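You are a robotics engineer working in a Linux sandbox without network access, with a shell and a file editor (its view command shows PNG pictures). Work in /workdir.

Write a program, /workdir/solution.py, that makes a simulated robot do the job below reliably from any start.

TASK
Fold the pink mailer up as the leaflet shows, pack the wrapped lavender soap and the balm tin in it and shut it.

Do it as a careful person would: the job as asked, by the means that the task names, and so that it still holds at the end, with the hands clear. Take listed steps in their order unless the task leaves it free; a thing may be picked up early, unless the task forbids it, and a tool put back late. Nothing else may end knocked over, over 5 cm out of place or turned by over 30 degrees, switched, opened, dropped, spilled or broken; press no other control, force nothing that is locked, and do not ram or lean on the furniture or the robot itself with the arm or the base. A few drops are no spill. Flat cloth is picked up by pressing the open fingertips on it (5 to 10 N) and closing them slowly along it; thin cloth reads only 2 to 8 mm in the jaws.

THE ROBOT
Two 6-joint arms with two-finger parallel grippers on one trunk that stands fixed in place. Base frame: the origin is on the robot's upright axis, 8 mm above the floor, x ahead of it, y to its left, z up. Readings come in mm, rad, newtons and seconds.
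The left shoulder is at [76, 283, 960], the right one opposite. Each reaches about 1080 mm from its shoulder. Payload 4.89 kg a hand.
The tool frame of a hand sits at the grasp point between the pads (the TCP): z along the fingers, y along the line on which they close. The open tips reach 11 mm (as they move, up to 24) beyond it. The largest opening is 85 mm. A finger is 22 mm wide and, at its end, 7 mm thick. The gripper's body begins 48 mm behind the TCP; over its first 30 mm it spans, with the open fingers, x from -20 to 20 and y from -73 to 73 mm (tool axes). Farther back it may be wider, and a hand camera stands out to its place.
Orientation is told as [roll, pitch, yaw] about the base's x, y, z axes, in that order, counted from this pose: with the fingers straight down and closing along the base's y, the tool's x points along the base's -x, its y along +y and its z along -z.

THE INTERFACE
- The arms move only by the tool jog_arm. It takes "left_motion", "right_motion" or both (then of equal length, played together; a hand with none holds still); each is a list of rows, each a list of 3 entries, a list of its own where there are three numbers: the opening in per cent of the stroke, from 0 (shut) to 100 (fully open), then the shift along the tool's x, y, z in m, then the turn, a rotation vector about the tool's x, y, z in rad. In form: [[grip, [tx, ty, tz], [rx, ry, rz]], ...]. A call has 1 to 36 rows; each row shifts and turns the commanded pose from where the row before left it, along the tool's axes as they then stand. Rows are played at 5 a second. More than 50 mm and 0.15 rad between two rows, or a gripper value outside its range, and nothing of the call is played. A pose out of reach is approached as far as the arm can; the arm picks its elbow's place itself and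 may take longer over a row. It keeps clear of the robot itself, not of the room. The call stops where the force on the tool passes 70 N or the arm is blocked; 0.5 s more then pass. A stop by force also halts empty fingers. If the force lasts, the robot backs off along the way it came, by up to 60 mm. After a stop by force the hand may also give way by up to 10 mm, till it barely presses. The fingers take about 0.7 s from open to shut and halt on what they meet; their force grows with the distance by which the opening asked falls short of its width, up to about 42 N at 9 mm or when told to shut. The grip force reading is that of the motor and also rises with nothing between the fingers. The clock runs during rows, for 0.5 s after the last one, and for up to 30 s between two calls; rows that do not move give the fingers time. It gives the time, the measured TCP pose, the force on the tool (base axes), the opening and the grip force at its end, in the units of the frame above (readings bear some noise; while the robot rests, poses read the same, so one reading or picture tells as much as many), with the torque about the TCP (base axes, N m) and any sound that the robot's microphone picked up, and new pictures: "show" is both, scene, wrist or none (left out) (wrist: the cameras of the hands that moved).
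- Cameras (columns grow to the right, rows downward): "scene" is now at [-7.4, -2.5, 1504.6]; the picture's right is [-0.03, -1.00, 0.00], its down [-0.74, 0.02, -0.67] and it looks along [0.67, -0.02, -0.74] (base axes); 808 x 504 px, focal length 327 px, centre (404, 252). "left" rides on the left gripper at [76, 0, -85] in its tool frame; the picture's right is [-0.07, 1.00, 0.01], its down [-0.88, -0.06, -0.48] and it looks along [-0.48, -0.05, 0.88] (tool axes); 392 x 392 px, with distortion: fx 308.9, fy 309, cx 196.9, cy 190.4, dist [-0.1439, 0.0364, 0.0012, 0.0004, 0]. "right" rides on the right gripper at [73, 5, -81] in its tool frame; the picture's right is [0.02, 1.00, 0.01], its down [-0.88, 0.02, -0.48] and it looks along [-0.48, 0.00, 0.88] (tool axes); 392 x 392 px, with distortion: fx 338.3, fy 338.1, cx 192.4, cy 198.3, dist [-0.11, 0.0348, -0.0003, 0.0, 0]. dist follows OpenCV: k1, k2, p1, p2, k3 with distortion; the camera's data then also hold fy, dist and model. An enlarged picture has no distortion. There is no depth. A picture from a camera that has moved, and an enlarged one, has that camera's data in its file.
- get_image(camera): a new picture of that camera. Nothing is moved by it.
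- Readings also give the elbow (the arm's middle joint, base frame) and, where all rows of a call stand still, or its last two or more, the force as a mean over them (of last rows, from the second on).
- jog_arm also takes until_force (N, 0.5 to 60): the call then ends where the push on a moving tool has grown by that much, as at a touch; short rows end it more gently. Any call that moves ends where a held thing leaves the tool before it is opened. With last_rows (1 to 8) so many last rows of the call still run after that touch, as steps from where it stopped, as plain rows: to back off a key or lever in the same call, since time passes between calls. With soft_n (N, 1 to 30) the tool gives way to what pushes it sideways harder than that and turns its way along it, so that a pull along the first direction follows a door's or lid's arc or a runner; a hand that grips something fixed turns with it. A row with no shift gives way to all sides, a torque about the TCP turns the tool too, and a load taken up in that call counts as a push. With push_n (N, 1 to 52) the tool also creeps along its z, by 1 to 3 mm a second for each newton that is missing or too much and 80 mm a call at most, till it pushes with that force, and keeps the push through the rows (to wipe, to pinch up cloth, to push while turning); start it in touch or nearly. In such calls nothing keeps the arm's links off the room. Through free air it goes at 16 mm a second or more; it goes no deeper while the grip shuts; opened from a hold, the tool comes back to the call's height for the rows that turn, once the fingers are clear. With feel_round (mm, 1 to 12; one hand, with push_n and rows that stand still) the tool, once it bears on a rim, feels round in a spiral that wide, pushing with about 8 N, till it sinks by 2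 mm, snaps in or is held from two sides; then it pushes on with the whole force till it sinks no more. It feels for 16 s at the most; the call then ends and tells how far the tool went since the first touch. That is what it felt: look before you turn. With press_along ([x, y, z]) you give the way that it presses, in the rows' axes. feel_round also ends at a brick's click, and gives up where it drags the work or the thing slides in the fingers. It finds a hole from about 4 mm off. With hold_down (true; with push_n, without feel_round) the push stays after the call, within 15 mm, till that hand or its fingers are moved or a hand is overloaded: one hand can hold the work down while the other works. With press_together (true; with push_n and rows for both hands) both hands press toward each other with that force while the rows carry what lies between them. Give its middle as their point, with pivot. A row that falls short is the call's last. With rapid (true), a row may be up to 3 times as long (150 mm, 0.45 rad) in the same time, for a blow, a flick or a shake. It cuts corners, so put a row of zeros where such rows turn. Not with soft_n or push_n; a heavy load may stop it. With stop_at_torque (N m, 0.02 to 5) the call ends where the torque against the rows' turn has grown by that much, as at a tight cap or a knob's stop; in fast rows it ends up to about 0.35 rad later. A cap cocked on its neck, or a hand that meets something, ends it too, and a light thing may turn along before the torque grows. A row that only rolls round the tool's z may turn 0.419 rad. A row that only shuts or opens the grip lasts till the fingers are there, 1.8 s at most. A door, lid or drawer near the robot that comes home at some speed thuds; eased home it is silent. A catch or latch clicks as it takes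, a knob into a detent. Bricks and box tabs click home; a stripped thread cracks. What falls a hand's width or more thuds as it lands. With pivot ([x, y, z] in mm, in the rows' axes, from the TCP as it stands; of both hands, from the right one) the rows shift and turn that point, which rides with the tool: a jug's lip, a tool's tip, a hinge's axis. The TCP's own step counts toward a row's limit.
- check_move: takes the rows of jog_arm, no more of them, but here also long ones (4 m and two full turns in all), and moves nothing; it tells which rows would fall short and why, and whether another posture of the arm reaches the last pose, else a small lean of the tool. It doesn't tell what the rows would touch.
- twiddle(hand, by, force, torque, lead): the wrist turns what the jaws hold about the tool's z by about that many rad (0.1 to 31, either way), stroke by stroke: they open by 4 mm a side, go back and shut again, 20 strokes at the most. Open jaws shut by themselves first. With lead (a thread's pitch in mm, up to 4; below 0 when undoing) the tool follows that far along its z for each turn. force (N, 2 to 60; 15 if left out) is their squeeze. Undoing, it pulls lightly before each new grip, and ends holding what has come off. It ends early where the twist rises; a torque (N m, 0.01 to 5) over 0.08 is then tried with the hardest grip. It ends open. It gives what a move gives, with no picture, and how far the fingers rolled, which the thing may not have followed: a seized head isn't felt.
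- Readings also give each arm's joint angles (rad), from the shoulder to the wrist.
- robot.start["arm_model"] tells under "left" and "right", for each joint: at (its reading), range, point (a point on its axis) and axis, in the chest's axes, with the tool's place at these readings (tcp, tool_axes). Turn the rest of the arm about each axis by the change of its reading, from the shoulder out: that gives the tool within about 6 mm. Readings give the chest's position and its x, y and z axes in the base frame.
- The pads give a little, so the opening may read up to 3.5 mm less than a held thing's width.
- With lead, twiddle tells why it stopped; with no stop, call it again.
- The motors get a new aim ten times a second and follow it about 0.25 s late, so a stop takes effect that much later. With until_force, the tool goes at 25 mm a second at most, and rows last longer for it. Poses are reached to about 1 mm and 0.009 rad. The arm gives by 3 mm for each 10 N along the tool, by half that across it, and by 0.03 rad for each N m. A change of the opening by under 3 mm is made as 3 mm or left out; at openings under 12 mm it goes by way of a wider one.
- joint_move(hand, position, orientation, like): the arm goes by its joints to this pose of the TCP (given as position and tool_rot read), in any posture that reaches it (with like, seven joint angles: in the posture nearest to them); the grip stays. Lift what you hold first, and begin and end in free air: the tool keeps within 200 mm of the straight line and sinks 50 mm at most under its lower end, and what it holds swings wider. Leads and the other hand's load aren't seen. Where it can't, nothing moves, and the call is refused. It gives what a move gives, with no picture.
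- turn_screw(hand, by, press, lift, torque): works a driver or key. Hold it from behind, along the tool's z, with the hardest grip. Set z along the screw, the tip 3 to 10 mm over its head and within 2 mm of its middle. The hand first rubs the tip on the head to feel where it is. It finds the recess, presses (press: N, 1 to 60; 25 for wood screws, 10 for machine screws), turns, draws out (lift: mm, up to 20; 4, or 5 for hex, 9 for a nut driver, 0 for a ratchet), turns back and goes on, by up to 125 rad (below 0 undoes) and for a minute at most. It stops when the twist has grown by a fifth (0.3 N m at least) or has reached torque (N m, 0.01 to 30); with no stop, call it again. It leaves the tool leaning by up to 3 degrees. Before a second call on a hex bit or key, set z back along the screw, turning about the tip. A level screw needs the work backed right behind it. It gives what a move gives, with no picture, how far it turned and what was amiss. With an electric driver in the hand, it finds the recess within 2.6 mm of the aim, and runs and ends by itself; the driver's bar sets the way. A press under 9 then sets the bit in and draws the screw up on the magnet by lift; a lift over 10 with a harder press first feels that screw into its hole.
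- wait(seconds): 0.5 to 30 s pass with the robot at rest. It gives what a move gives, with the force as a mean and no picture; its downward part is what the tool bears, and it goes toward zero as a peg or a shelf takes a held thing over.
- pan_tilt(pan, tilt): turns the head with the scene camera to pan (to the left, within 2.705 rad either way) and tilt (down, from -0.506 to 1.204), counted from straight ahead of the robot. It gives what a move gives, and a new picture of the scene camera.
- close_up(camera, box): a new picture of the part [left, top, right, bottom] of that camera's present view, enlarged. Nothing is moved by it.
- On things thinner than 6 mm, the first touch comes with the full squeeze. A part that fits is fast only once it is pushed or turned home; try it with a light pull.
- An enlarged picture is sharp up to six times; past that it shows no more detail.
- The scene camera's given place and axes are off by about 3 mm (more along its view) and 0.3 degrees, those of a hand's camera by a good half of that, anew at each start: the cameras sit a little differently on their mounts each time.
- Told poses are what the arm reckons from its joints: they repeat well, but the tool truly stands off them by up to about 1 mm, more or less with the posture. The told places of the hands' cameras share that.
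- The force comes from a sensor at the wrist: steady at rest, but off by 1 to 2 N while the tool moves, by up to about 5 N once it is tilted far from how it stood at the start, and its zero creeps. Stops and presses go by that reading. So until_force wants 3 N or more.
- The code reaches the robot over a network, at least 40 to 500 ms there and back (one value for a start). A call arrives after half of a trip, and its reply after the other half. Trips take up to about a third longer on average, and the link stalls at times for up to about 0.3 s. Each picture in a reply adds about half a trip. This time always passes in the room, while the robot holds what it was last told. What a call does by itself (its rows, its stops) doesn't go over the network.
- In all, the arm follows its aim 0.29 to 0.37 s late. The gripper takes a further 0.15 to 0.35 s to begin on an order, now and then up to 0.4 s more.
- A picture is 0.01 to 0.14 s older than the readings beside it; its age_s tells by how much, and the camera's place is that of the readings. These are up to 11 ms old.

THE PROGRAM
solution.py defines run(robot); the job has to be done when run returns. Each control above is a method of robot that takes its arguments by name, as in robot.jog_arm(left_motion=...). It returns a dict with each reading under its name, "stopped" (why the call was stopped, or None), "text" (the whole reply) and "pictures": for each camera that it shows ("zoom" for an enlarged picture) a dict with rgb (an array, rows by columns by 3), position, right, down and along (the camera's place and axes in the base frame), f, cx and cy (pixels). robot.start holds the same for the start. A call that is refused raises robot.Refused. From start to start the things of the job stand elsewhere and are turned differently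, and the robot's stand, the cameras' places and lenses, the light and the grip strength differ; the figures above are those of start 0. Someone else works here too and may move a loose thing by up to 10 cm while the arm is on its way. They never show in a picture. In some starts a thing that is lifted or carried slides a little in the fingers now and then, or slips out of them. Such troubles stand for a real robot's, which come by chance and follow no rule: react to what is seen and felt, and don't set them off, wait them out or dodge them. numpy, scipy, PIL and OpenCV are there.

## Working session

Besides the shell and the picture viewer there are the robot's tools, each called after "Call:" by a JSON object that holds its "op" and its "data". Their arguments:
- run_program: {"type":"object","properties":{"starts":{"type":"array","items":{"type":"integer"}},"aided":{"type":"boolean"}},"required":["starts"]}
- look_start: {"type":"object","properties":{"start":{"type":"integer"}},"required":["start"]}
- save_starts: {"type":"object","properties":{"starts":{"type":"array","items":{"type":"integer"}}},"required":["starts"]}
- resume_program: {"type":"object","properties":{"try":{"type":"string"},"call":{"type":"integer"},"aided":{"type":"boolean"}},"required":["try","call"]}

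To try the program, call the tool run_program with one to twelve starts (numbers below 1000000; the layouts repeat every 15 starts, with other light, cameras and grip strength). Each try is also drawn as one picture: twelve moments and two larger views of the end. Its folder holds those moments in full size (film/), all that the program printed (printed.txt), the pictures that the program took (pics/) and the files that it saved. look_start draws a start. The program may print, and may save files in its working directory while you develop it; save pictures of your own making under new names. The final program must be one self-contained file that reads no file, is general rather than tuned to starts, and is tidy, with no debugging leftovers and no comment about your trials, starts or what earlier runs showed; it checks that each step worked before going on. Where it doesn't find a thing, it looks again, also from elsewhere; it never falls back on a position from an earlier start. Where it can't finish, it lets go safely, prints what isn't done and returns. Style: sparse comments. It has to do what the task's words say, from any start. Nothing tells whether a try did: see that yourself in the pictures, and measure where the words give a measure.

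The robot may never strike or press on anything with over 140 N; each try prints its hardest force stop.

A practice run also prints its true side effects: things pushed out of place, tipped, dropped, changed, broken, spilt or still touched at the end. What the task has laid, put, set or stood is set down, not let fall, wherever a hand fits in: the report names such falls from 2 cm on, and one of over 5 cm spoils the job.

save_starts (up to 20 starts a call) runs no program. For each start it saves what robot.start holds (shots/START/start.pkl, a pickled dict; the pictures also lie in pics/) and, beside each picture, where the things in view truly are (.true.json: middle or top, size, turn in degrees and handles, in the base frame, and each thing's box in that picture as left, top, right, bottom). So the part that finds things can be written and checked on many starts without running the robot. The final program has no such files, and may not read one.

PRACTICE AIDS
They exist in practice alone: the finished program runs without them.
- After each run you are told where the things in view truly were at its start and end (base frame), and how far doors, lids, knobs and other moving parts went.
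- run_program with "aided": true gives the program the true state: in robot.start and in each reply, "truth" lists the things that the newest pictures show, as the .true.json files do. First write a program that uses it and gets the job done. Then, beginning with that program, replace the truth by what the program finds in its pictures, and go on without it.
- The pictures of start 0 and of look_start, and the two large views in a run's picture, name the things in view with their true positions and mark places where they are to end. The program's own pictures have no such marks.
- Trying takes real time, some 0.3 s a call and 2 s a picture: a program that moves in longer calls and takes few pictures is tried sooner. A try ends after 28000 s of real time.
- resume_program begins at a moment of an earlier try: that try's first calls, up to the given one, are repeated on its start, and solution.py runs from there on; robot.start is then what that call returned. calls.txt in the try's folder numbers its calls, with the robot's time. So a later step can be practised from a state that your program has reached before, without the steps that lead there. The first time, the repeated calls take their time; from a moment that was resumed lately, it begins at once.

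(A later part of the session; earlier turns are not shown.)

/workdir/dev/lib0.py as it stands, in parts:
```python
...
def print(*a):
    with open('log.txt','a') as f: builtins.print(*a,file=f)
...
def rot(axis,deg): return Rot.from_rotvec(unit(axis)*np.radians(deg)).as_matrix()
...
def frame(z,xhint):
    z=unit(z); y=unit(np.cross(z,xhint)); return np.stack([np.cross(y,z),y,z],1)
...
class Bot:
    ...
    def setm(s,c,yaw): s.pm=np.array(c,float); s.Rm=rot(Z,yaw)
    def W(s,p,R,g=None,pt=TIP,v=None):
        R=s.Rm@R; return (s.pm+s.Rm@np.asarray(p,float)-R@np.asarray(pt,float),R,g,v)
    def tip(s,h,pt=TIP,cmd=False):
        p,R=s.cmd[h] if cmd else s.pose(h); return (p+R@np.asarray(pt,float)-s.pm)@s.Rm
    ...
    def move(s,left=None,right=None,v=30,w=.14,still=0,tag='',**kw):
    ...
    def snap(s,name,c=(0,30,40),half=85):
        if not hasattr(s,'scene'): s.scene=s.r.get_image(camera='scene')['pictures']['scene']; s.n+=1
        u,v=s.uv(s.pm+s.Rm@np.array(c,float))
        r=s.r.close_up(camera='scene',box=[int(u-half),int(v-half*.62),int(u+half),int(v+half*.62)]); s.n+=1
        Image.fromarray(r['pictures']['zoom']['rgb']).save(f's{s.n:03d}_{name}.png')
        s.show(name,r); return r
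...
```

```bash
cd /workdir; dev/l 's[0-9]*' '-6:' | sed 's/lbe=.*//'
```

```text
/workdir/runs/007_start13
#1  l:(-59.8,73.3,15.8) e(0.1,-1.6,-4.3) F(1.5,-1.0,0.0)  
#2 touch l:(-59.6,73.6,8.3) e(0.3,-1.3,13.3) F(1.0,-0.1,0.7) stopped in row 5 (left hand): touch 
#3 press l:(-59.6,73.5,7.4) e(-0.0,-0.2,10.0) F(1.7,-4.0,22.3)  
#5 arc120 r:(35.5,-36.3,42.3) e(0.5,-0.9,1.1) F(1.5,-3.5,0.6)  
   >> 7 held [705.0, 100.0, 740.0] -83.0 5 bw=5 fw=114 
#8 off r:(34.9,-93.5,26.8) F(2.0,1.9,-0.4)  
   >> 9 off [705.0, 100.0, 735.0] -83.0 0 bw=0 fw=60 
#10 arc140 r:(35.1,-24.8,33.2) e(0.1,-1.8,1.7) F(0.5,-2.8,1.0)  
   >> 11 held [708.0, 99.0, 736.0] -81.0 0 bw=0 fw=130 
#12 off r:(34.9,-93.3,27.1) F(2.3,1.7,-0.3)  
   >> 13 off [708.0, 99.0, 735.0] -81.0 0 bw=0 fw=69 
#14 arc160 r:(34.8,-16.7,26.3) e(-0.1,-2.1,7.9) F(1.6,-8.6,13.9)  
   >> 15 held [710.0, 98.0, 735.0] -80.0 0 bw=0 fw=141 
#16 off r:(35.1,-94.2,27.3) F(2.3,1.8,-0.3)  
   >> 17 off [710.0, 98.0, 735.0] -80.0 0 bw=0 fw=78 
#18 arc172 r:(35.0,-15.2,23.6) e(0.1,-3.1,14.4) F(3.4,-14.1,28.5)  
   >> 19 held [711.0, 98.0, 735.0] -80.0 0 bw=0 fw=144 
#20 off r:(35.7,-93.8,27.0) F(2.4,1.8,-1.0)  
   >> 21 off [711.0, 98.0, 735.0] -79.0 0 bw=0 fw=82 
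#22 arc178 r:(34.9,-14.2,21.8) e(0.0,-2.7,17.2) F(5.5,-16.3,33.7)  
   >> 23 held [712.0, 98.0, 735.0] -79.0 0 bw=0 fw=146 
#24 off r:(35.5,-93.9,26.6) F(2.3,2.3,-0.5)  
   >> 25 off [712.0, 98.0, 735.0] -79.0 0 bw=0 fw=85 
   >> 26 later [712.0, 97.0, 735.0] -79.0 0 bw=0 fw=85 
```

View /tmp/s.png

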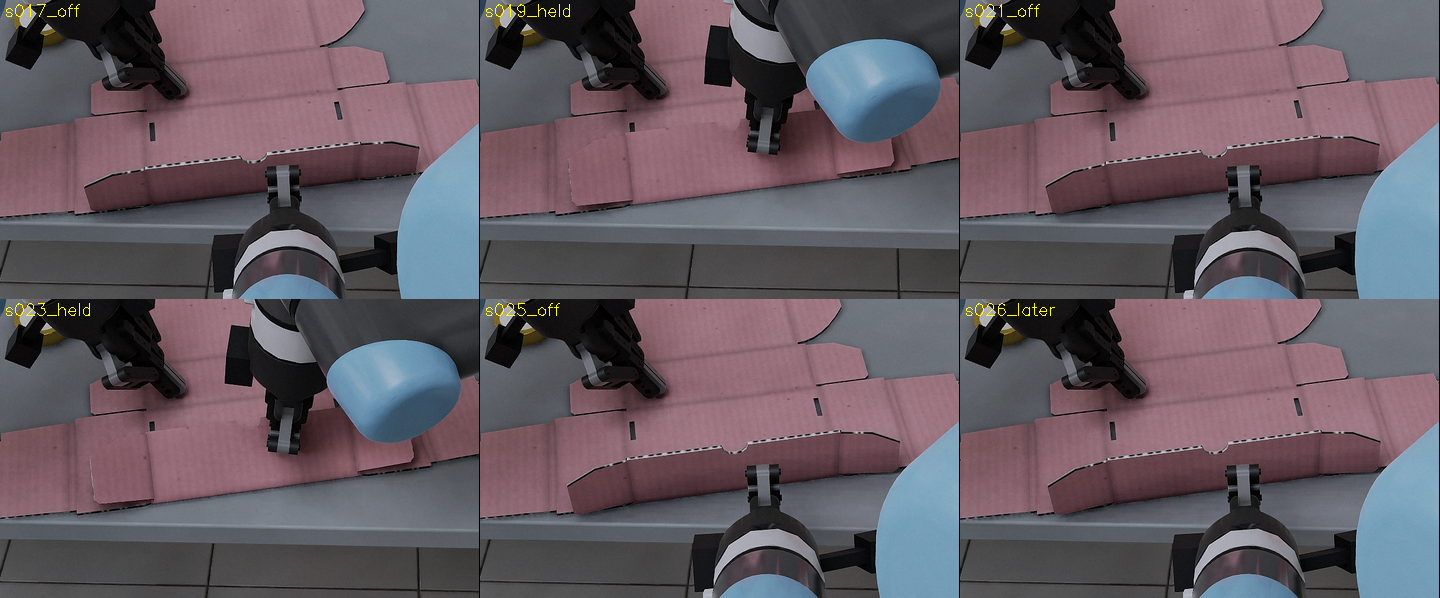

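```bash
cd /workdir
cat > dev/e1.py <<'E'
def tipz(w): return np.interp(w,[0,20,40,60,85],[24,24.3,22.5,19,11])
def run(robot):
    b=Bot(robot); b.setm([712,97,734],-79.2)
    RV=frame([0,0,-1],[1,0,0]); RL=frame([.5,0,-.87],[-1,0,0])
    b.move(right=[b.W([35,-110,90],frame([0,.82,-.57],[1,0,0]))],left=b.W([-60,73,40],RL))
    RL=frame([.4,0,-.87],[-1,0,0])
    b.move(left=b.W([-70,5,30],RL,70),still=3)
    b.move(left=b.W([-70,5,-10],RL),until_force=4,v=4,tag='touch')
    b.move(left=b.W(b.tip('left')-[0,0,11],RL),still=2,tag='press')
    H=np.array([90,-60.5,0])
    def V(th,r=28):
        psi=np.radians(180-th)/2; bis=np.array([-np.cos(psi),np.sin(psi),0])
        w=2*r*np.sin(psi)+3*np.cos(psi); c=H+bis*(r*np.cos(psi)-1.5*np.sin(psi))+[0,0,32]
        return b.W(c,frame([0,0,-1],-bis),w/.85,pt=[11,0,tipz(w)])
    p,R,g,_=V(-25)
    b.move(right=[(p+[0,0,60],R,g,None),V(-25)],tag='in')
    rest=-25
    for top in (125,140,155,170):
        b.move(right=[V(x) for x in np.arange(rest,top+1,15)],v=10,still=4,tag=f'V{top}')
        b.snap('held',c=(40,-20,30))
        b.move(right=[V(x) for x in np.arange(top,34,-15)],v=15,still=3)
        b.snap('off',c=(40,-20,30)); rest=50
    p,R,g,_=V(50); b.move(right=[(p+[0,0,60],R,g,None),b.W([-25,-60,90],RV,30),b.W([-25,-60,33],RV,30)],left=[b.W([-70,5,100],RL),b.W([-200,5,150],RL)])
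    b.move(right=b.W([-25,-60,33],RV,0),still=4,tag='pinch')
    b.snap('pinch')
    b.move(right=b.W([-25,-60,73],RV,0),v=10,still=4,tag='lift')
    b.snap('lift'); print({n:t['centre'] for n,t in b.th.items() if 'centre' in t})
    b.move(right=b.W([-25,-60,73],rot(X,20)@RV,0),v=10,still=4,tag='lift')
    b.snap('lift'); print({n:t['centre'] for n,t in b.th.items() if 'centre' in t})
    b.move(right=b.W([-25,-60,33],RV,0),v=10)
    b.move(right=b.W([-25,-60,33],RV,40),still=4)
    b.snap('down')
E
cat dev/lib0.py dev/e1.py > solution.py
```

```text
(no output)
```

Call:
{"op": "resume_program", "data": {"try": "007_start13", "call": 61, "aided": true}}

```text
start 13: the program ran to its end; ended at 173 s after 32 calls; force stops 0; side effects: gift box front is still touched; picture: runs/008_start13/film.png
truly, at the start (base frame, mm): pink mailer middle [741.0, 118.0, 735.0], turned -84.0 degrees; wrapped lavender soap middle [732.0, -189.0, 743.0], turned 122.0 degrees; pink mailer inside top [745.0, 118.0, 737.0], turned -84.0 degrees; balm tin middle [868.0, 316.0, 742.0], turned -11.0 degrees; pink mailer left inner wall middle [720.0, 311.0, 735.0], turned to 0.0 degrees (shut 90.0, open 0.0); pink mailer left wall top middle [724.0, 277.0, 735.0], turned to 0.0 degrees (shut 90.0, open 0.0); pink mailer left front ear middle [643.0, 223.0, 735.0], turned to -0.0 degrees (shut 90.0, open 0.0); pink mailer right front ear middle [667.0, -6.0, 735.0], turned to -0.0 degrees (shut 90.0, open 0.0); pink mailer left outer wall middle [728.0, 242.0, 735.0], turned to -0.0 degrees (shut 90.0, open 0.0); pink mailer right inner wall middle [762.0, -75.0, 735.0], turned to 0.0 degrees (shut 90.0, open 0.0); pink mailer right wall top middle [758.0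, -41.0, 735.0], turned to 0.0 degrees (shut 90.0, open 0.0); pink mailer left back ear middle [815.0, 241.0, 735.0], turned to 0.0 degrees (shut 90.0, open 0.0); pink mailer right outer wall middle [754.0, -6.0, 735.0], turned to -0.0 degrees (shut 90.0, open 0.0); pink mailer front wall middle [654.0, 109.0, 735.0], turned to 0.0 degrees (shut 90.0, open 0.0); shoe spray can middle [763.0, -377.0, 811.0], turned 122.0 degrees; pink mailer left lid wing middle [904.0, 241.0, 735.0], turned to 0.0 degrees (shut 90.0, open 0.0)
truly, at the end (base frame, mm): pink mailer middle [695.0, 96.0, 735.0], turned -78.0 degrees; wrapped lavender soap middle [732.0, -189.0, 743.0], turned 122.0 degrees; pink mailer inside top [699.0, 97.0, 737.0], turned -78.0 degrees; balm tin middle [868.0, 316.0, 742.0], turned -11.0 degrees; pink mailer front wall middle [627.0, 82.0, 764.0], turned to 66.3 degrees (shut 90.0, open 0.0); pink mailer left front ear middle [602.0, 194.0, 762.0], turned to -6.7 degrees (shut 90.0, open 0.0); pink mailer left outer wall middle [669.0, 218.0, 735.0], turned to -0.0 degrees (shut 90.0, open 0.0); pink mailer left back ear middle [756.0, 226.0, 735.0], turned to 0.2 degrees (shut 90.0, open 0.0); pink mailer left wall top middle [662.0, 252.0, 735.0], turned to 0.0 degrees (shut 90.0, open 0.0); pink mailer back wall middle [781.0, 114.0, 735.0], turned to -0.0 degrees (shut 90.0, open 0.0); pink mailer right front ear middle [649.0, -31.0, 762.0], turned to -5.6 degrees (shut 90.0, open 0.0); pink mailer left inner wall middle [655.0, 286.0, 735.0], turned to -0.0 degrees (shut 90.0, open 0.0); pink mailer right outer wall middle [721.0, -26.0, 735.0], turned to 0.0 degrees (shut 90.0, open 0.0); pink mailer left lid wing middle [845.0, 235.0, 735.0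], turned to 0.1 degrees (shut 90.0, open 0.0); pink mailer lid middle [866.0, 132.0, 735.0], turned to 0.0 degrees (shut 90.0, open 0.0); pink mailer right wall top middle [728.0, -61.0, 735.0], turned to 0.0 degrees (shut 90.0, open 0.0)
truly, parts that move: pink mailer left inner wall turns from 90 (shut) to 0 (open) degrees: 0 at the start, 0 to 0 on the way, -0 at the end; pink mailer left wall top turns from 90 (shut) to 0 (open) degrees: 0 at the start, 0 to 0 on the way, 0 at the end; pink mailer left front ear turns from 90 (shut) to 0 (open) degrees: -0 at the start, -17.9 to -0 on the way, -6.7 at the end; pink mailer right front ear turns from 90 (shut) to 0 (open) degrees: -0 at the start, -17.9 to 0.2 on the way, -5.6 at the end; pink mailer left outer wall turns from 90 (shut) to 0 (open) degrees: -0 at the start, -0 to 1 on the way, -0 at the end; pink mailer right inner wall turns from 90 (shut) to 0 (open) degrees: 0 at the start, 0 to 0 on the way, -0 at the end; pink mailer right wall top turns from 90 (shut) to 0 (open) degrees: 0 at the start, 0 to 0 on the way, 0 at the end; pink mailer left back ear turns from 90 (shut) to 0 (open) degrees: 0 at the start, 0 to 0.2 on the way, 0.2 at the end
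```

```bash
cd /workdir; tail -3 runs/007*/calls.txt; dev/l 's[0-9]*' '-9:' 
```

```text
61 118.0 s close_up
62 138.8 s wait
63 139.0 s close_up
/workdir/runs/008_start13
#1  l:(-58.5,70.0,29.3) e(1.6,-2.8,-10.6) F(0.9,-1.0,0.0) r:(34.3,-109.8,89.4) F(2.5,2.0,-1.0)  
#2  l:(-68.5,1.9,20.2) e(1.5,-2.9,-9.8) F(0.7,-0.8,0.5) g59.7  
#3 touch l:(-68.6,1.6,2.9) e(1.5,-3.1,12.9) F(1.4,-0.7,0.7) g59.7 stopped in row 7 (left hand): touch 
#4 press l:(-68.1,2.4,1.6) e(0.4,0.9,9.7) F(1.6,-2.1,21.3) g61.6  
#5 in r:(95.1,-54.3,41.7) e(3.9,2.8,13.7) F(10.9,0.7,17.7) g60.0  
#6 V125 r:(58.0,-44.1,31.4) F(-0.2,0.4,-0.5) g28.9  
   >> 8 held [711.0, 99.0, 735.0] -79.0 0 bw=-0 fw=68 lbe=0 lfe=-7 liw=-0 llw=0 low=0 lwt=0 rbe=0 rfe=-6 riw=-0 row=0 rwt=-0
   >> 10 off [711.0, 99.0, 735.0] -79.0 0 bw=0 fw=68 lbe=0 lfe=-7 liw=-0 llw=0 low=0 lwt=0 rbe=0 rfe=-6 riw=-0 row=0 rwt=-0
#11 V140 r:(55.1,-47.6,31.7) F(-0.2,0.9,0.3) g21.7  
   >> 12 held [711.0, 99.0, 735.0] -79.0 0 bw=0 fw=67 lbe=0 lfe=-7 liw=-0 llw=0 low=0 lwt=0 rbe=0 rfe=-6 riw=-0 row=0 rwt=-0
   >> 14 off [711.0, 99.0, 735.0] -79.0 0 bw=0 fw=68 lbe=0 lfe=-7 liw=-0 llw=0 low=0 lwt=0 rbe=0 rfe=-6 riw=-0 row=0 rwt=-0
#15 V155 r:(52.4,-52.2,32.2) F(0.3,1.2,-0.4) g14.8  
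   >> 16 held [711.0, 99.0, 735.0] -79.0 0 bw=0 fw=65 lbe=0 lfe=-7 liw=-0 llw=0 low=0 lwt=0 rbe=0 rfe=-6 riw=-0 row=0 rwt=-0
   >> 18 off [711.0, 99.0, 735.0] -79.0 0 bw=0 fw=68 lbe=0 lfe=-7 liw=-0 llw=0 low=0 lwt=0 rbe=0 rfe=-6 riw=-0 row=0 rwt=-0
#19 V170 r:(50.8,-57.0,32.3) F(-0.0,0.8,0.4) g7.6  
   >> 20 held [711.0, 99.0, 735.0] -79.0 0 bw=0 fw=64 lbe=0 lfe=-7 liw=-0 llw=0 low=0 lwt=0 rbe=0 rfe=-6 riw=-0 row=0 rwt=-0
   >> 22 off [711.0, 99.0, 735.0] -79.0 0 bw=0 fw=68 lbe=0 lfe=-7 liw=-0 llw=0 low=0 lwt=0 rbe=0 rfe=-6 riw=-0 row=0 rwt=-0
#23  l:(-69.3,4.2,67.0) e(130.7,-0.8,-83.0) F(1.0,-0.4,-0.5) g59.7 r:(81.9,-42.0,68.8) e(107.1,17.9,35.8) F(-0.4,-0.2,-1.1) g52.1 stopped in row 3 (left hand): the held thing left the tool 
#24 pinch r:(-25.0,-59.8,33.3) F(0.2,0.1,-0.2)  
   >> 25 pinch [711.0, 98.0, 735.0] -79.0 0 bw=0 fw=68 lbe=0 lfe=-7 liw=-0 llw=0 low=0 lwt=0 l=0 rfe=-6 row=0 rwt=-0
#26 lift r:(-25.1,-60.1,73.2) F(-0.3,0.3,-0.9)  
   >> 27 lift [711.0, 98.0, 735.0] -79.0 0 bw=0 fw=68 lbe=0 lfe=-7 liw=-0 llw=0 low=0 lwt=0 l=0 rfe=-6 row=0 rwt=-0
{'pink mailer': [711.0, 98.0, 735.0], 'wrapped lavender soap': [732.0, -189.0, 743.0], 'balm tin': [868.0, 316.0, 742.0], 'front wall': [644.0, 85.0, 764.0], 'left outer wall': [687.0, 221.0, 735.0], 'left front ear': [620.0, 197.0, 762.0], 'left wall top': [681.0, 255.0, 735.0], 'left back ear': [774.0, 227.0, 735.0], 'back wall': [798.0, 115.0, 735.0], 'left inner wall': [674.0, 289.0, 735.0], 'right front ear': [664.0, -28.0, 762.0], 'right outer wall': [735.0, -25.0, 735.0], 'left lid wing': [863.0, 235.0, 735.0], 'lid': [882.0, 131.0, 735.0], 'right wall top': [741.0, -59.0, 736.0]}
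#28 lift r:(-25.3,-60.3,73.2) F(0.4,0.3,-0.5)  
   >> 29 lift [711.0, 98.0, 735.0] -79.0 0 bw=0 fw=68 lbe=0 lfe=-7 liw=-0 llw=0 low=0 lwt=0 l=0 rfe=-6 row=0 rwt=-0
{'pink mailer': [711.0, 98.0, 735.0], 'wrapped lavender soap': [732.0, -189.0, 743.0], 'balm tin': [868.0, 316.0, 742.0], 'front wall': [644.0, 85.0, 764.0], 'left outer wall': [687.0, 221.0, 735.0], 'left front ear': [620.0, 197.0, 762.0], 'left wall top': [681.0, 255.0, 735.0], 'left back ear': [774.0, 227.0, 735.0], 'back wall': [798.0, 115.0, 735.0], 'left inner wall': [674.0, 289.0, 735.0], 'right front ear': [664.0, -28.0, 762.0], 'right outer wall': [735.0, -25.0, 735.0], 'left lid wing': [863.0, 235.0, 735.0], 'lid': [882.0, 131.0, 735.0], 'right wall top': [741.0, -59.0, 736.0]}
   >> 32 down [695.0, 96.0, 735.0] -78.0 0 bw=-0 fw=66 lbe=0 lfe=-7 liw=-0 llw=0 low=-0 lwt=0 l=0 rfe=-6 row=0 rwt=0
```

View /tmp/s.png

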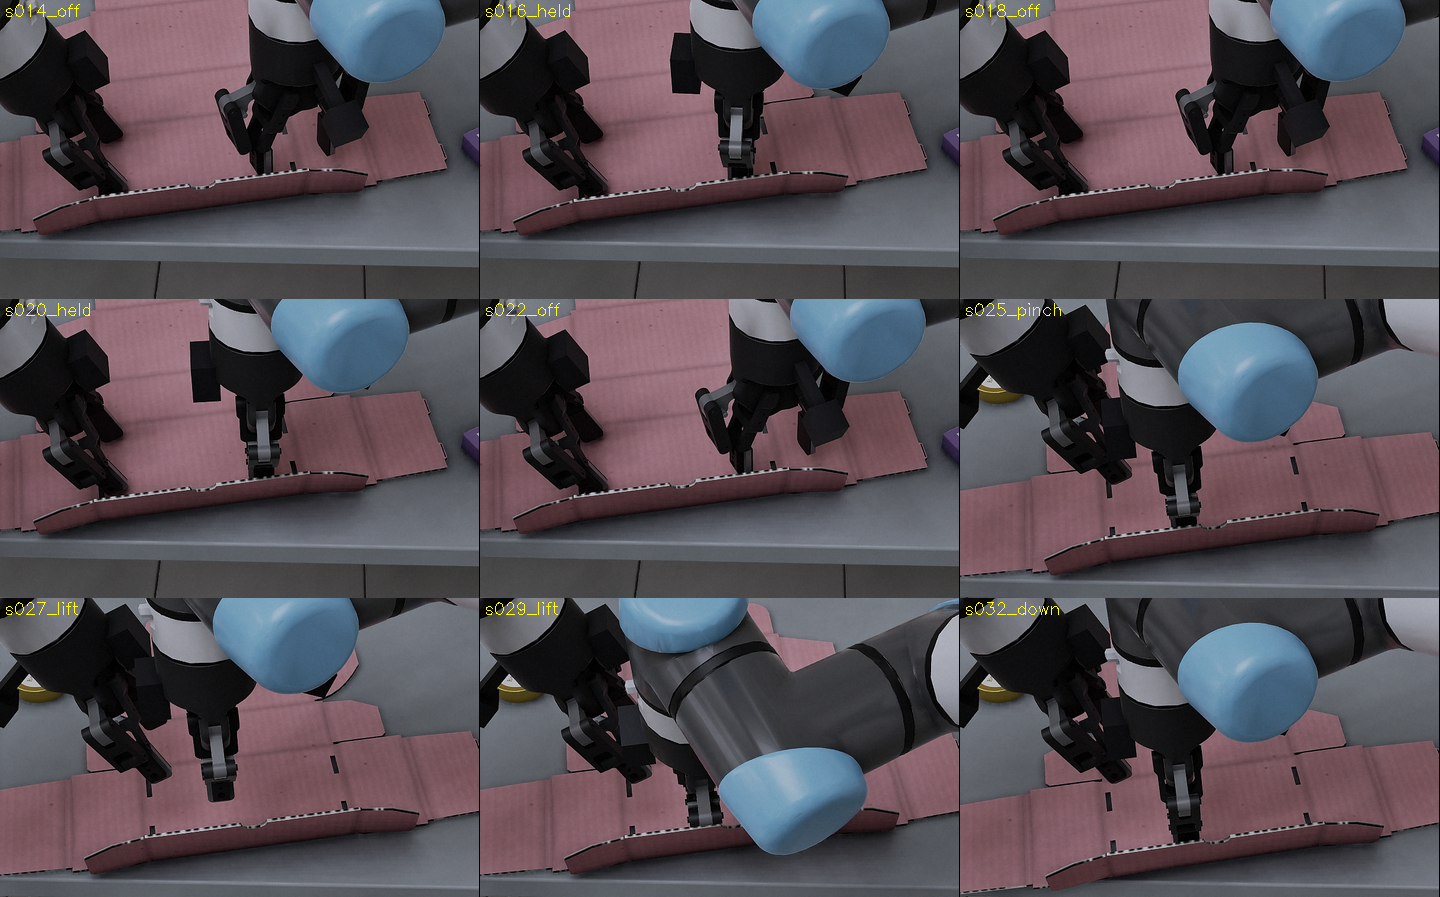

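```bash
cd /workdir
python3 - <<'E'
s=open('dev/e1.py').read()
s=s.replace("pt=[11,0,tipz(w)]","pt=[-11,0,tipz(w)]")
s=s.replace("    RV=frame","    b.cmd['left']=(b.cmd['left'][0]+b.Rm@[1.6,-2.9,-10.2],b.cmd['left'][1])\n    RV=frame",1)
s=s.replace("[-70,5,","[-70,20,").replace("RL,70)","RL,50)")
s=s.replace("p,R,g,_=V(50);","b.move(left=b.W([-70,20,30],RL));b.move(left=b.W([-70,20,50],RL))\n    p,R,g,_=V(50);")
s=s.replace("print({n:t['centre'] for n,t in b.th.items() if 'centre' in t})","print({n:t['centre'][2] for n,t in b.th.items() if 'now' in t})")
open('dev/e1.py','w').write(s)
E
cat dev/lib0.py dev/e1.py > solution.py
```

```text
(no output)
```

Call:
{"op": "resume_program", "data": {"try": "007_start13", "call": 61, "aided": true}}

```text
start 13: the program ran to its end; ended at 180 s after 34 calls; force stops 0; side effects: none; picture: runs/009_start13/film.png
truly, at the start (base frame, mm): pink mailer middle [741.0, 118.0, 735.0], turned -84.0 degrees; wrapped lavender soap middle [732.0, -189.0, 743.0], turned 122.0 degrees; pink mailer inside top [745.0, 118.0, 737.0], turned -84.0 degrees; balm tin middle [868.0, 316.0, 742.0], turned -11.0 degrees; pink mailer left inner wall middle [720.0, 311.0, 735.0], turned to 0.0 degrees (shut 90.0, open 0.0); pink mailer left wall top middle [724.0, 277.0, 735.0], turned to 0.0 degrees (shut 90.0, open 0.0); pink mailer left front ear middle [643.0, 223.0, 735.0], turned to -0.0 degrees (shut 90.0, open 0.0); pink mailer right front ear middle [667.0, -6.0, 735.0], turned to -0.0 degrees (shut 90.0, open 0.0); pink mailer left outer wall middle [728.0, 242.0, 735.0], turned to -0.0 degrees (shut 90.0, open 0.0); pink mailer right inner wall middle [762.0, -75.0, 735.0], turned to 0.0 degrees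 (shut 90.0, open 0.0); pink mailer right wall top middle [758.0, -41.0, 735.0], turned to 0.0 degrees (shut 90.0, open 0.0); pink mailer left back ear middle [815.0, 241.0, 735.0], turned to 0.0 degrees (shut 90.0, open 0.0); pink mailer right outer wall middle [754.0, -6.0, 735.0], turned to -0.0 degrees (shut 90.0, open 0.0); pink mailer front wall middle [654.0, 109.0, 735.0], turned to 0.0 degrees (shut 90.0, open 0.0); shoe spray can middle [763.0, -377.0, 811.0], turned 122.0 degrees; pink mailer left lid wing middle [904.0, 241.0, 735.0], turned to 0.0 degrees (shut 90.0, open 0.0)
truly, at the end (base frame, mm): pink mailer middle [711.0, 86.0, 735.0], turned -79.0 degrees; pink mailer inside top [715.0, 87.0, 737.0], turned -79.0 degrees; balm tin middle [868.0, 316.0, 742.0], turned -11.0 degrees; pink mailer front wall middle [653.0, 75.0, 766.0], turned to 84.9 degrees (shut 90.0, open 0.0); pink mailer left front ear middle [628.0, 187.0, 765.0], turned to -6.7 degrees (shut 90.0, open 0.0); pink mailer left outer wall middle [687.0, 209.0, 736.0], turned to 0.4 degrees (shut 90.0, open 0.0); pink mailer left wall top middle [681.0, 243.0, 736.0], turned to 0.0 degrees (shut 90.0, open 0.0); pink mailer right front ear middle [676.0, -38.0, 765.0], turned to 1.4 degrees (shut 90.0, open 0.0); pink mailer back wall middle [798.0, 103.0, 735.0], turned to -0.0 degrees (shut 90.0, open 0.0); pink mailer left inner wall middle [674.0, 277.0, 736.0], turned to -0.0 degrees (shut 90.0, open 0.0); pink mailer left back ear middle [774.0, 216.0, 736.0], turned to 0.6 degrees (shut 90.0, open 0.0); pink mailer right outer wall middle [735.0, -36.0, 735.0], turned to 0.0 degrees (shut 90.0, open 0.0); pink mailer right wall top middle [742.0, -71.0, 735.0], turned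 to 1.1 degrees (shut 90.0, open 0.0); pink mailer right back ear middle [818.0, -10.0, 735.0], turned to 0.1 degrees (shut 90.0, open 0.0); pink mailer lid middle [882.0, 120.0, 736.0], turned to 0.5 degrees (shut 90.0, open 0.0); pink mailer right inner wall middle [748.0, -104.0, 736.0], turned to 0.1 degrees (shut 90.0, open 0.0)
truly, parts that move: pink mailer left inner wall turns from 90 (shut) to 0 (open) degrees: 0 at the start, 0 to 0 on the way, -0 at the end; pink mailer left wall top turns from 90 (shut) to 0 (open) degrees: 0 at the start, 0 to 0 on the way, 0 at the end; pink mailer left front ear turns from 90 (shut) to 0 (open) degrees: -0 at the start, -6.7 to -0 on the way, -6.7 at the end; pink mailer right front ear turns from 90 (shut) to 0 (open) degrees: -0 at the start, -6.7 to 1.9 on the way, 1.4 at the end; pink mailer left outer wall turns from 90 (shut) to 0 (open) degrees: -0 at the start, -0 to 0.6 on the way, 0.4 at the end; pink mailer right inner wall turns from 90 (shut) to 0 (open) degrees: 0 at the start, 0 to 0.1 on the way, 0.1 at the end; pink mailer right wall top turns from 90 (shut) to 0 (open) degrees: 0 at the start, 0 to 1.2 on the way, 1.1 at the end; pink mailer left back ear turns from 90 (shut) to 0 (open) degrees: 0 at the start, 0 to 0.6 on the way, 0.6 at the end
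```

```bash
cd /workdir; dev/l 's[0-9]*' '-6:' 
```

```text
/workdir/runs/009_start13
#3 touch l:(-70.6,20.1,5.5) e(-0.5,0.2,15.6) F(1.0,-0.9,0.7) g43.3 stopped in row 8 (left hand): touch 
#4 press l:(-70.2,21.2,4.1) e(0.4,1.0,9.5) F(1.6,-0.9,19.7) g44.8  
#5 in r:(82.3,-78.2,33.1) e(-3.3,0.2,5.1) F(-5.1,-2.0,7.9) g58.9  
#6 V125 r:(77.3,-54.6,31.7) F(0.6,-0.9,-0.2) g28.9  
   >> 8 held [718.0, 96.0, 735.0] -74.0 0 bw=0 fw=114 lbe=1 lfe=-7 liw=-0 llw=1 low=1 lwt=0 rfe=1 riw=0 row=0 rwt=1
   >> 10 off [719.0, 96.0, 735.0] -73.0 0 bw=0 fw=85 lbe=1 lfe=-7 liw=-0 llw=1 low=0 lwt=0 rfe=2 riw=0 row=0 rwt=1
#11 V140 r:(75.3,-55.2,32.2) F(-0.3,-1.0,-0.1) g22.0  
   >> 12 held [719.0, 96.0, 735.0] -73.0 0 bw=0 fw=108 lbe=1 lfe=-7 liw=-0 llw=1 low=0 lwt=0 rfe=2 riw=0 row=0 rwt=1
   >> 14 off [720.0, 96.0, 735.0] -73.0 0 bw=0 fw=85 lbe=1 lfe=-7 liw=-0 llw=1 low=0 lwt=0 rfe=2 riw=0 row=-0 rwt=1
#15 V155 r:(73.7,-56.5,32.2) F(-0.1,-1.1,0.0) g15.2  
   >> 16 held [720.0, 96.0, 735.0] -73.0 0 bw=0 fw=102 lbe=1 lfe=-7 liw=-0 llw=1 low=0 lwt=0 rfe=2 riw=0 row=0 rwt=1
   >> 18 off [720.0, 96.0, 735.0] -73.0 0 bw=0 fw=85 lbe=1 lfe=-7 liw=-0 llw=1 low=0 lwt=0 rfe=2 riw=0 row=-0 rwt=1
#19 V170 r:(72.3,-58.4,32.3) F(-0.5,-0.8,-0.4) g8.0  
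   >> 20 held [720.0, 96.0, 735.0] -73.0 0 bw=0 fw=93 lbe=1 lfe=-7 liw=-0 llw=1 low=0 lwt=0 rfe=2 riw=0 row=0 rwt=1
   >> 22 off [721.0, 96.0, 735.0] -72.0 0 bw=0 fw=85 lbe=1 lfe=-7 liw=-0 llw=0 low=0 lwt=0 rfe=2 riw=0 row=0 rwt=1
#23  l:(-70.2,19.4,29.7) F(0.5,-0.9,-0.2) g42.2 stopped in row 2 (left hand): the held thing left the tool 
#26 pinch r:(-26.1,-59.7,33.2) F(0.2,-0.0,0.9) g2.7  
   >> 27 pinch [711.0, 87.0, 735.0] -79.0 0 bw=-0 fw=90 lbe=1 lfe=-7 liw=-0 low=0 lwt=0 l=0 rbe=0 rfe=1 row=0 rwt=1
#28 lift r:(-26.1,-59.4,72.9) F(-0.3,0.2,-0.7) g2.7  
   >> 29 lift [711.0, 86.0, 768.0] -79.0 7 bw=0 fw=83 lbe=1 lfe=-7 liw=-0 low=0 lwt=0 rbe=0 rfe=1 riw=0 row=0 rwt=1
{'front wall': 806.0, 'left front ear': 805.0, 'left outer wall': 769.0, 'left inner wall': 769.0, 'left wall top': 769.0, 'right front ear': 805.0, 'back wall': 758.0, 'left back ear': 758.0, 'right outer wall': 769.0, 'right wall top': 769.0, 'right back ear': 758.0, 'right inner wall': 769.0}
#30 lift r:(-26.3,-59.8,72.6) F(0.7,1.3,-1.0) g2.7  
   >> 31 lift [721.0, 88.0, 770.0] -79.0 7 bw=0 fw=63 lbe=1 lfe=-7 liw=-0 llw=0 low=0 lwt=0 rfe=1 riw=0 row=0 rwt=1
{'front wall': 806.0, 'left front ear': 804.0, 'left outer wall': 770.0, 'left inner wall': 770.0, 'left wall top': 770.0, 'right front ear': 806.0, 'back wall': 759.0, 'right outer wall': 770.0, 'left back ear': 759.0, 'right wall top': 770.0, 'right inner wall': 771.0, 'left lid wing': 749.0}
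   >> 34 down [711.0, 86.0, 735.0] -79.0 0 bw=-0 fw=85 lbe=1 lfe=-7 liw=-0 low=0 lwt=0 l=0 rbe=0 rfe=1 row=0 rwt=1
```

View /tmp/s.png

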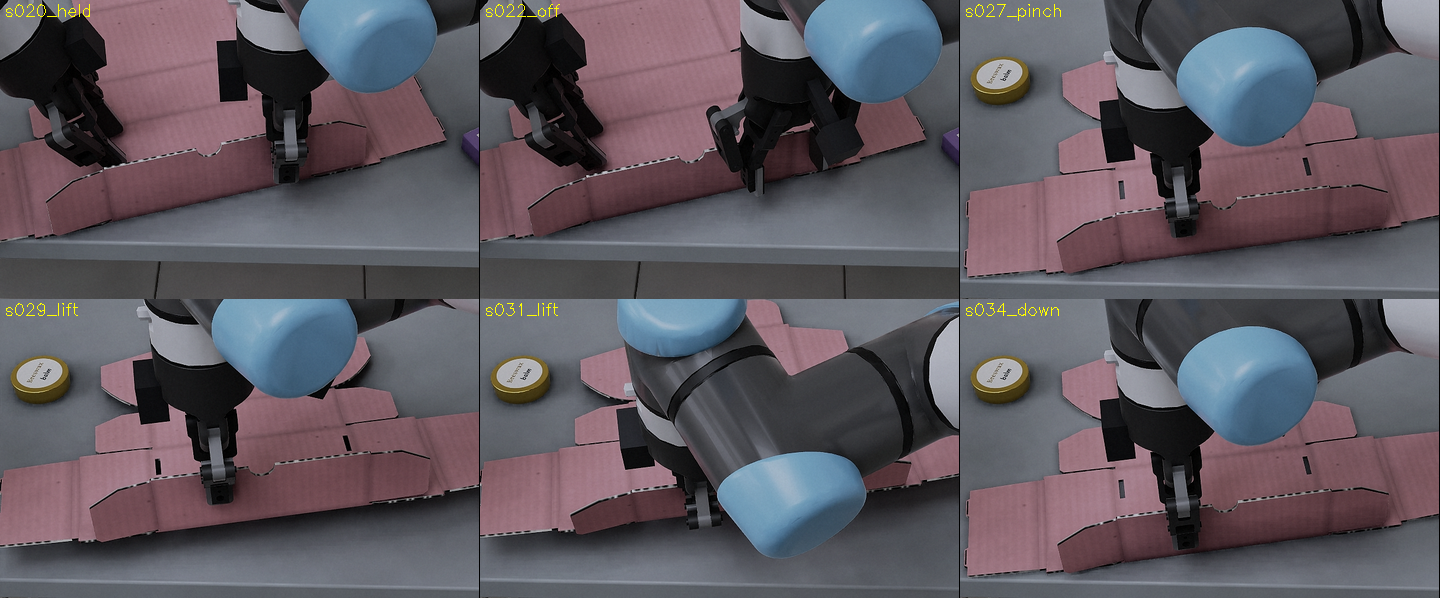

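```bash
cd /workdir
cat > dev/e1.py <<'E'
def tipz(w): return np.interp(w,[0,20,40,60,85],[24,24.3,22.5,19,11])
def run(robot):
    b=Bot(robot); b.setm([711,86,734],-79)
    RV=frame([0,0,-1],[1,0,0]); RL=frame([.4,0,-.87],[-1,0,0])
    b.move(right=[b.W([-15,-59,90],RV),b.W([135,-80,90],RV,0)])
    b.move(left=[b.W([-35,-59,100],RL,40),b.W([-35,-59,35],RL,40)])
    b.move(left=b.W([-35,-57.2,35],RL,0),still=4,tag='pinch')
    b.move(left=b.W([-35,-57.2,32],RL,0),still=2,tag='press')
    H=np.array([90,-56.8,0])
    def E(th,r=44):
        t=np.radians(th); u=np.array([np.cos(t),np.sin(t),0]); n=np.array([-np.sin(t),np.cos(t),0])
        k=np.radians(min(th,120)-10); nn=np.array([-np.sin(k),np.cos(k),0])
        R=frame(nn*.2-Z,[np.cos(k),np.sin(k),0])
        return b.W(H+u*r-n*1.5+[0,0,14],R,0,pt=[11,-7,24])
    def V(th,r=46):
        psi=np.radians(180-th)/2; bis=np.array([-np.cos(psi),np.sin(psi),0])
        w=min(85,2*r*np.sin(psi)+3*np.cos(psi)); c=H+bis*(r*np.cos(psi)-1.5*np.sin(psi))+[0,0,28]
        return b.W(c,frame([0,0,-1],-bis),w/.85,pt=[-11,0,tipz(w)])
    b.move(right=[(E(-15)[0]+[0,0,70],*E(-15)[1:]),E(-15)])
    rest=-15
    for top,dw in ((60,0),(110,0),(110,0),(110,0),(110,25)):
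        b.move(right=[E(x,49) for x in np.linspace(rest,top,6)],v=10,still=2,tag=f'E{top}')
        if dw: robot.wait(seconds=dw)
        b.snap('held',c=(40,-20,30))
        rest=top/3
        b.move(right=[E(x,49) for x in np.linspace(top,rest,5)],v=15,still=2)
        b.snap('off',c=(40,-20,30))
    up=lambda w:(w[0]+[0,0,65],*w[1:])
    b.move(right=[up(E(rest)),up(V(40)),V(40)],tag='in')
    for top in (130,145,160,175):
        b.move(right=[V(x) for x in np.arange(40,top+1,15)],v=10,still=4,tag=f'V{top}'); print(b.last['right_finger_force'])
        b.snap('held',c=(40,-20,30))
        b.move(right=[V(x) for x in np.arange(top,39,-15)],v=15,still=3)
        b.snap('off',c=(40,-20,30))
    b.move(right=[up(V(40)),b.W([200,-50,150],RV)]); b.snap('end',c=(40,-20,30))
E
cat dev/lib0.py dev/e1.py > solution.py; tail -1 runs/009*/calls.txt
```

```text
95 179.8 s close_up
```

Call:
{"op": "resume_program", "data": {"try": "009_start13", "call": 95, "aided": true}}

```text
start 13: the program ran to its end; ended at 294 s after 46 calls; force stops 0; side effects: gift box front is still touched; picture: runs/010_start13/film.png
truly, at the start (base frame, mm): pink mailer middle [741.0, 118.0, 735.0], turned -84.0 degrees; wrapped lavender soap middle [732.0, -189.0, 743.0], turned 122.0 degrees; pink mailer inside top [745.0, 118.0, 737.0], turned -84.0 degrees; balm tin middle [868.0, 316.0, 742.0], turned -11.0 degrees; pink mailer left inner wall middle [720.0, 311.0, 735.0], turned to 0.0 degrees (shut 90.0, open 0.0); pink mailer left wall top middle [724.0, 277.0, 735.0], turned to 0.0 degrees (shut 90.0, open 0.0); pink mailer left front ear middle [643.0, 223.0, 735.0], turned to -0.0 degrees (shut 90.0, open 0.0); pink mailer right front ear middle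 [667.0, -6.0, 735.0], turned to -0.0 degrees (shut 90.0, open 0.0); pink mailer left outer wall middle [728.0, 242.0, 735.0], turned to -0.0 degrees (shut 90.0, open 0.0); pink mailer right inner wall middle [762.0, -75.0, 735.0], turned to 0.0 degrees (shut 90.0, open 0.0); pink mailer right wall top middle [758.0, -41.0, 735.0], turned to 0.0 degrees (shut 90.0, open 0.0); pink mailer left back ear middle [815.0, 241.0, 735.0], turned to 0.0 degrees (shut 90.0, open 0.0); pink mailer right outer wall middle [754.0, -6.0, 735.0], turned to -0.0 degrees (shut 90.0, open 0.0); pink mailer front wall middle [654.0, 109.0, 735.0], turned to 0.0 degrees (shut 90.0, open 0.0); shoe spray can middle [763.0, -377.0, 811.0], turned 122.0 degrees; pink mailer left lid wing middle [904.0, 241.0, 735.0], turned to 0.0 degrees (shut 90.0, open 0.0)
truly, at the end (base frame, mm): pink mailer middle [711.0, 86.0, 735.0], turned -79.0 degrees; wrapped lavender soap middle [727.0, -192.0, 743.0], turned 129.0 degrees; pink mailer inside top [715.0, 87.0, 737.0], turned -79.0 degrees; balm tin middle [868.0, 316.0, 742.0], turned -11.0 degrees; pink mailer front wall middle [656.0, 75.0, 767.0], turned to 90.1 degrees (shut 90.0, open 0.0); pink mailer left front ear middle [631.0, 187.0, 765.0], turned to -6.7 degrees (shut 90.0, open 0.0); pink mailer left outer wall middle [687.0, 209.0, 736.0], turned to 0.7 degrees (shut 90.0, open 0.0); pink mailer left wall top middle [680.0, 243.0, 736.0], turned to 0.0 degrees (shut 90.0, open 0.0); pink mailer right front ear middle [698.0, -10.0, 765.0], turned to 85.4 degrees (shut 90.0, open 0.0); pink mailer back wall middle [798.0, 103.0, 735.0], turned to -0.0 degrees (shut 90.0, open 0.0); pink mailer left inner wall middle [674.0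, 277.0, 736.0], turned to -0.0 degrees (shut 90.0, open 0.0); pink mailer left back ear middle [774.0, 216.0, 736.0], turned to 1.0 degrees (shut 90.0, open 0.0); pink mailer right inner wall middle [749.0, -104.0, 736.0], turned to 0.1 degrees (shut 90.0, open 0.0); pink mailer right outer wall middle [735.0, -36.0, 735.0], turned to 0.0 degrees (shut 90.0, open 0.0); pink mailer right wall top middle [742.0, -71.0, 735.0], turned to 0.9 degrees (shut 90.0, open 0.0); pink mailer right back ear middle [818.0, -10.0, 735.0], turned to 0.1 degrees (shut 90.0, open 0.0)
truly, parts that move: pink mailer left inner wall turns from 90 (shut) to 0 (open) degrees: 0 at the start, 0 to 0 on the way, -0 at the end; pink mailer left wall top turns from 90 (shut) to 0 (open) degrees: 0 at the start, 0 to 0 on the way, 0 at the end; pink mailer left front ear turns from 90 (shut) to 0 (open) degrees: -0 at the start, -6.7 to -0 on the way, -6.7 at the end; pink mailer right front ear turns from 90 (shut) to 0 (open) degrees: -0 at the start, -6.7 to 149.8 on the way, 85.4 at the end; pink mailer left outer wall turns from 90 (shut) to 0 (open) degrees: -0 at the start, -0 to 0.7 on the way, 0.7 at the end; pink mailer right inner wall turns from 90 (shut) to 0 (open) degrees: 0 at the start, 0 to 0.1 on the way, 0.1 at the end; pink mailer right wall top turns from 90 (shut) to 0 (open) degrees: 0 at the start, 0 to 1.2 on the way, 0.9 at the end; pink mailer left back ear turns from 90 (shut) to 0 (open) degrees: 0 at the start, 0 to 1 on the way, 1 at the end
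```

```bash
cd /workdir; dev/l 's[0-9]*' '-6:' | sed -E 's/ (l[a-z]*|riw|row|rwt|rbe|bw)=-?[0-9]+//g'
```

```text
/workdir/runs/010_start13
#3 pinch l:(-36.5,-57.0,34.1) e(-1.4,0.2,-0.9) F(1.6,-0.8,0.4) g2.7  
#4 press l:(-36.5,-56.6,34.0) e(-1.4,0.6,2.0) F(2.1,-0.9,8.2) g2.7  
#6 E60 r:(113.8,-28.2,12.8) F(1.7,0.6,2.5)  
   >> 8 held [711.0, 88.0, 735.0] -79.0 0 fw=90 rfe=69
   >> 10 off [711.0, 88.0, 735.0] -79.0 0 fw=90 rfe=35
#11 E110 r:(85.7,-19.9,11.4) e(2.4,-0.5,-1.2) F(0.6,2.4,2.7)  right hand out of reach, approached as far as the arm can: row 16 (row 16: joint 6 at its end (1 is at the shoulder); short by 3.0 mm and 0.122 rad)
   >> 12 held [711.0, 88.0, 735.0] -79.0 0 fw=90 rfe=120
#13  r:(123.1,-44.5,11.5) e(-0.9,-5.0,-1.2) F(0.1,0.7,0.0)  
   >> 14 off [711.0, 88.0, 735.0] -79.0 0 fw=90 rfe=60
#15 E110 r:(86.2,-19.6,11.7) e(2.9,-0.2,-1.0) F(0.9,0.8,2.1)  
   >> 16 held [711.0, 88.0, 735.0] -79.0 0 fw=90 rfe=119
#17  r:(123.2,-44.1,12.4) e(-0.7,-4.5,-0.3) F(0.2,0.5,-0.1)  
   >> 18 off [711.0, 88.0, 735.0] -79.0 0 fw=90 rfe=66
#19 E110 r:(86.4,-19.3,13.0) e(3.1,0.0,0.3) F(1.2,1.2,2.5)  
   >> 20 held [711.0, 88.0, 735.0] -79.0 0 fw=90 rfe=117
#21  r:(124.2,-44.8,12.9) e(0.2,-5.2,0.2) F(-0.5,0.7,-0.4)  
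   >> 22 off [711.0, 88.0, 735.0] -79.0 0 fw=90 rfe=67
#23 E110 r:(86.9,-19.5,13.8) e(3.6,-0.1,1.1) F(0.0,1.2,2.6)  
   >> 24 held [711.0, 88.0, 735.0] -79.0 0 fw=90 rfe=115
#25  r:(124.5,-44.3,13.7) e(0.6,-4.6,1.0) F(-0.0,0.3,0.1)  
   >> 26 off [711.0, 88.0, 735.0] -79.0 0 fw=90 rfe=67
#27 in r:(78.8,-53.1,44.0) e(-8.4,0.2,28.9) F(-11.2,-15.1,56.9) g85.9  
#28 V130 r:(60.8,-37.2,37.4) e(-2.0,6.5,11.2) F(-7.2,6.4,19.5) g50.2  
12.5
   >> 29 held [704.0, 82.0, 735.0] -82.0 0 fw=92 rfe=132
#30  r:(90.7,-49.6,19.8) e(2.1,4.1,4.8) F(4.2,13.0,6.5) g84.7  
   >> 31 off [705.0, 81.0, 735.0] -85.0 0 fw=88 rfe=74
#32 V145 r:(60.4,-40.8,26.6) e(1.2,6.2,-0.8) F(0.2,10.9,-3.8) g29.6  
0.0
   >> 33 held [705.0, 79.0, 735.0] -86.0 0 fw=88 rfe=123
#34  r:(89.6,-51.3,17.0) e(0.7,2.3,2.0) F(2.6,8.6,1.5) g84.7  
   >> 35 off [705.0, 78.0, 735.0] -88.0 0 fw=87 rfe=74
#36 V160 r:(56.4,-45.1,27.7) e(-0.2,5.8,-0.6) F(-1.2,10.7,-2.9) g17.9  
0.1
   >> 37 held [706.0, 79.0, 735.0] -85.0 0 fw=88 rfe=140
#38  r:(89.7,-51.5,17.0) e(0.8,2.1,2.0) F(3.7,7.2,1.7) g85.1  
   >> 39 off [705.0, 78.0, 735.0] -89.0 0 fw=87 rfe=80
#40 V175 r:(56.3,-46.4,27.7) e(0.7,9.0,-0.4) F(-0.4,19.2,-0.1) g11.8  
16.3
   >> 41 held [705.0, 81.0, 735.0] -82.0 0 fw=88 rfe=150
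   >> 43 off [705.0, 78.0, 735.0] -88.0 0 fw=87 rfe=86
#44  r:(199.2,-62.3,151.5) e(-0.8,-12.3,1.5) F(-0.2,0.4,0.2) g85.1  
   >> 45 end [711.0, 86.0, 735.0] -79.0 0 fw=90 rfe=85
```

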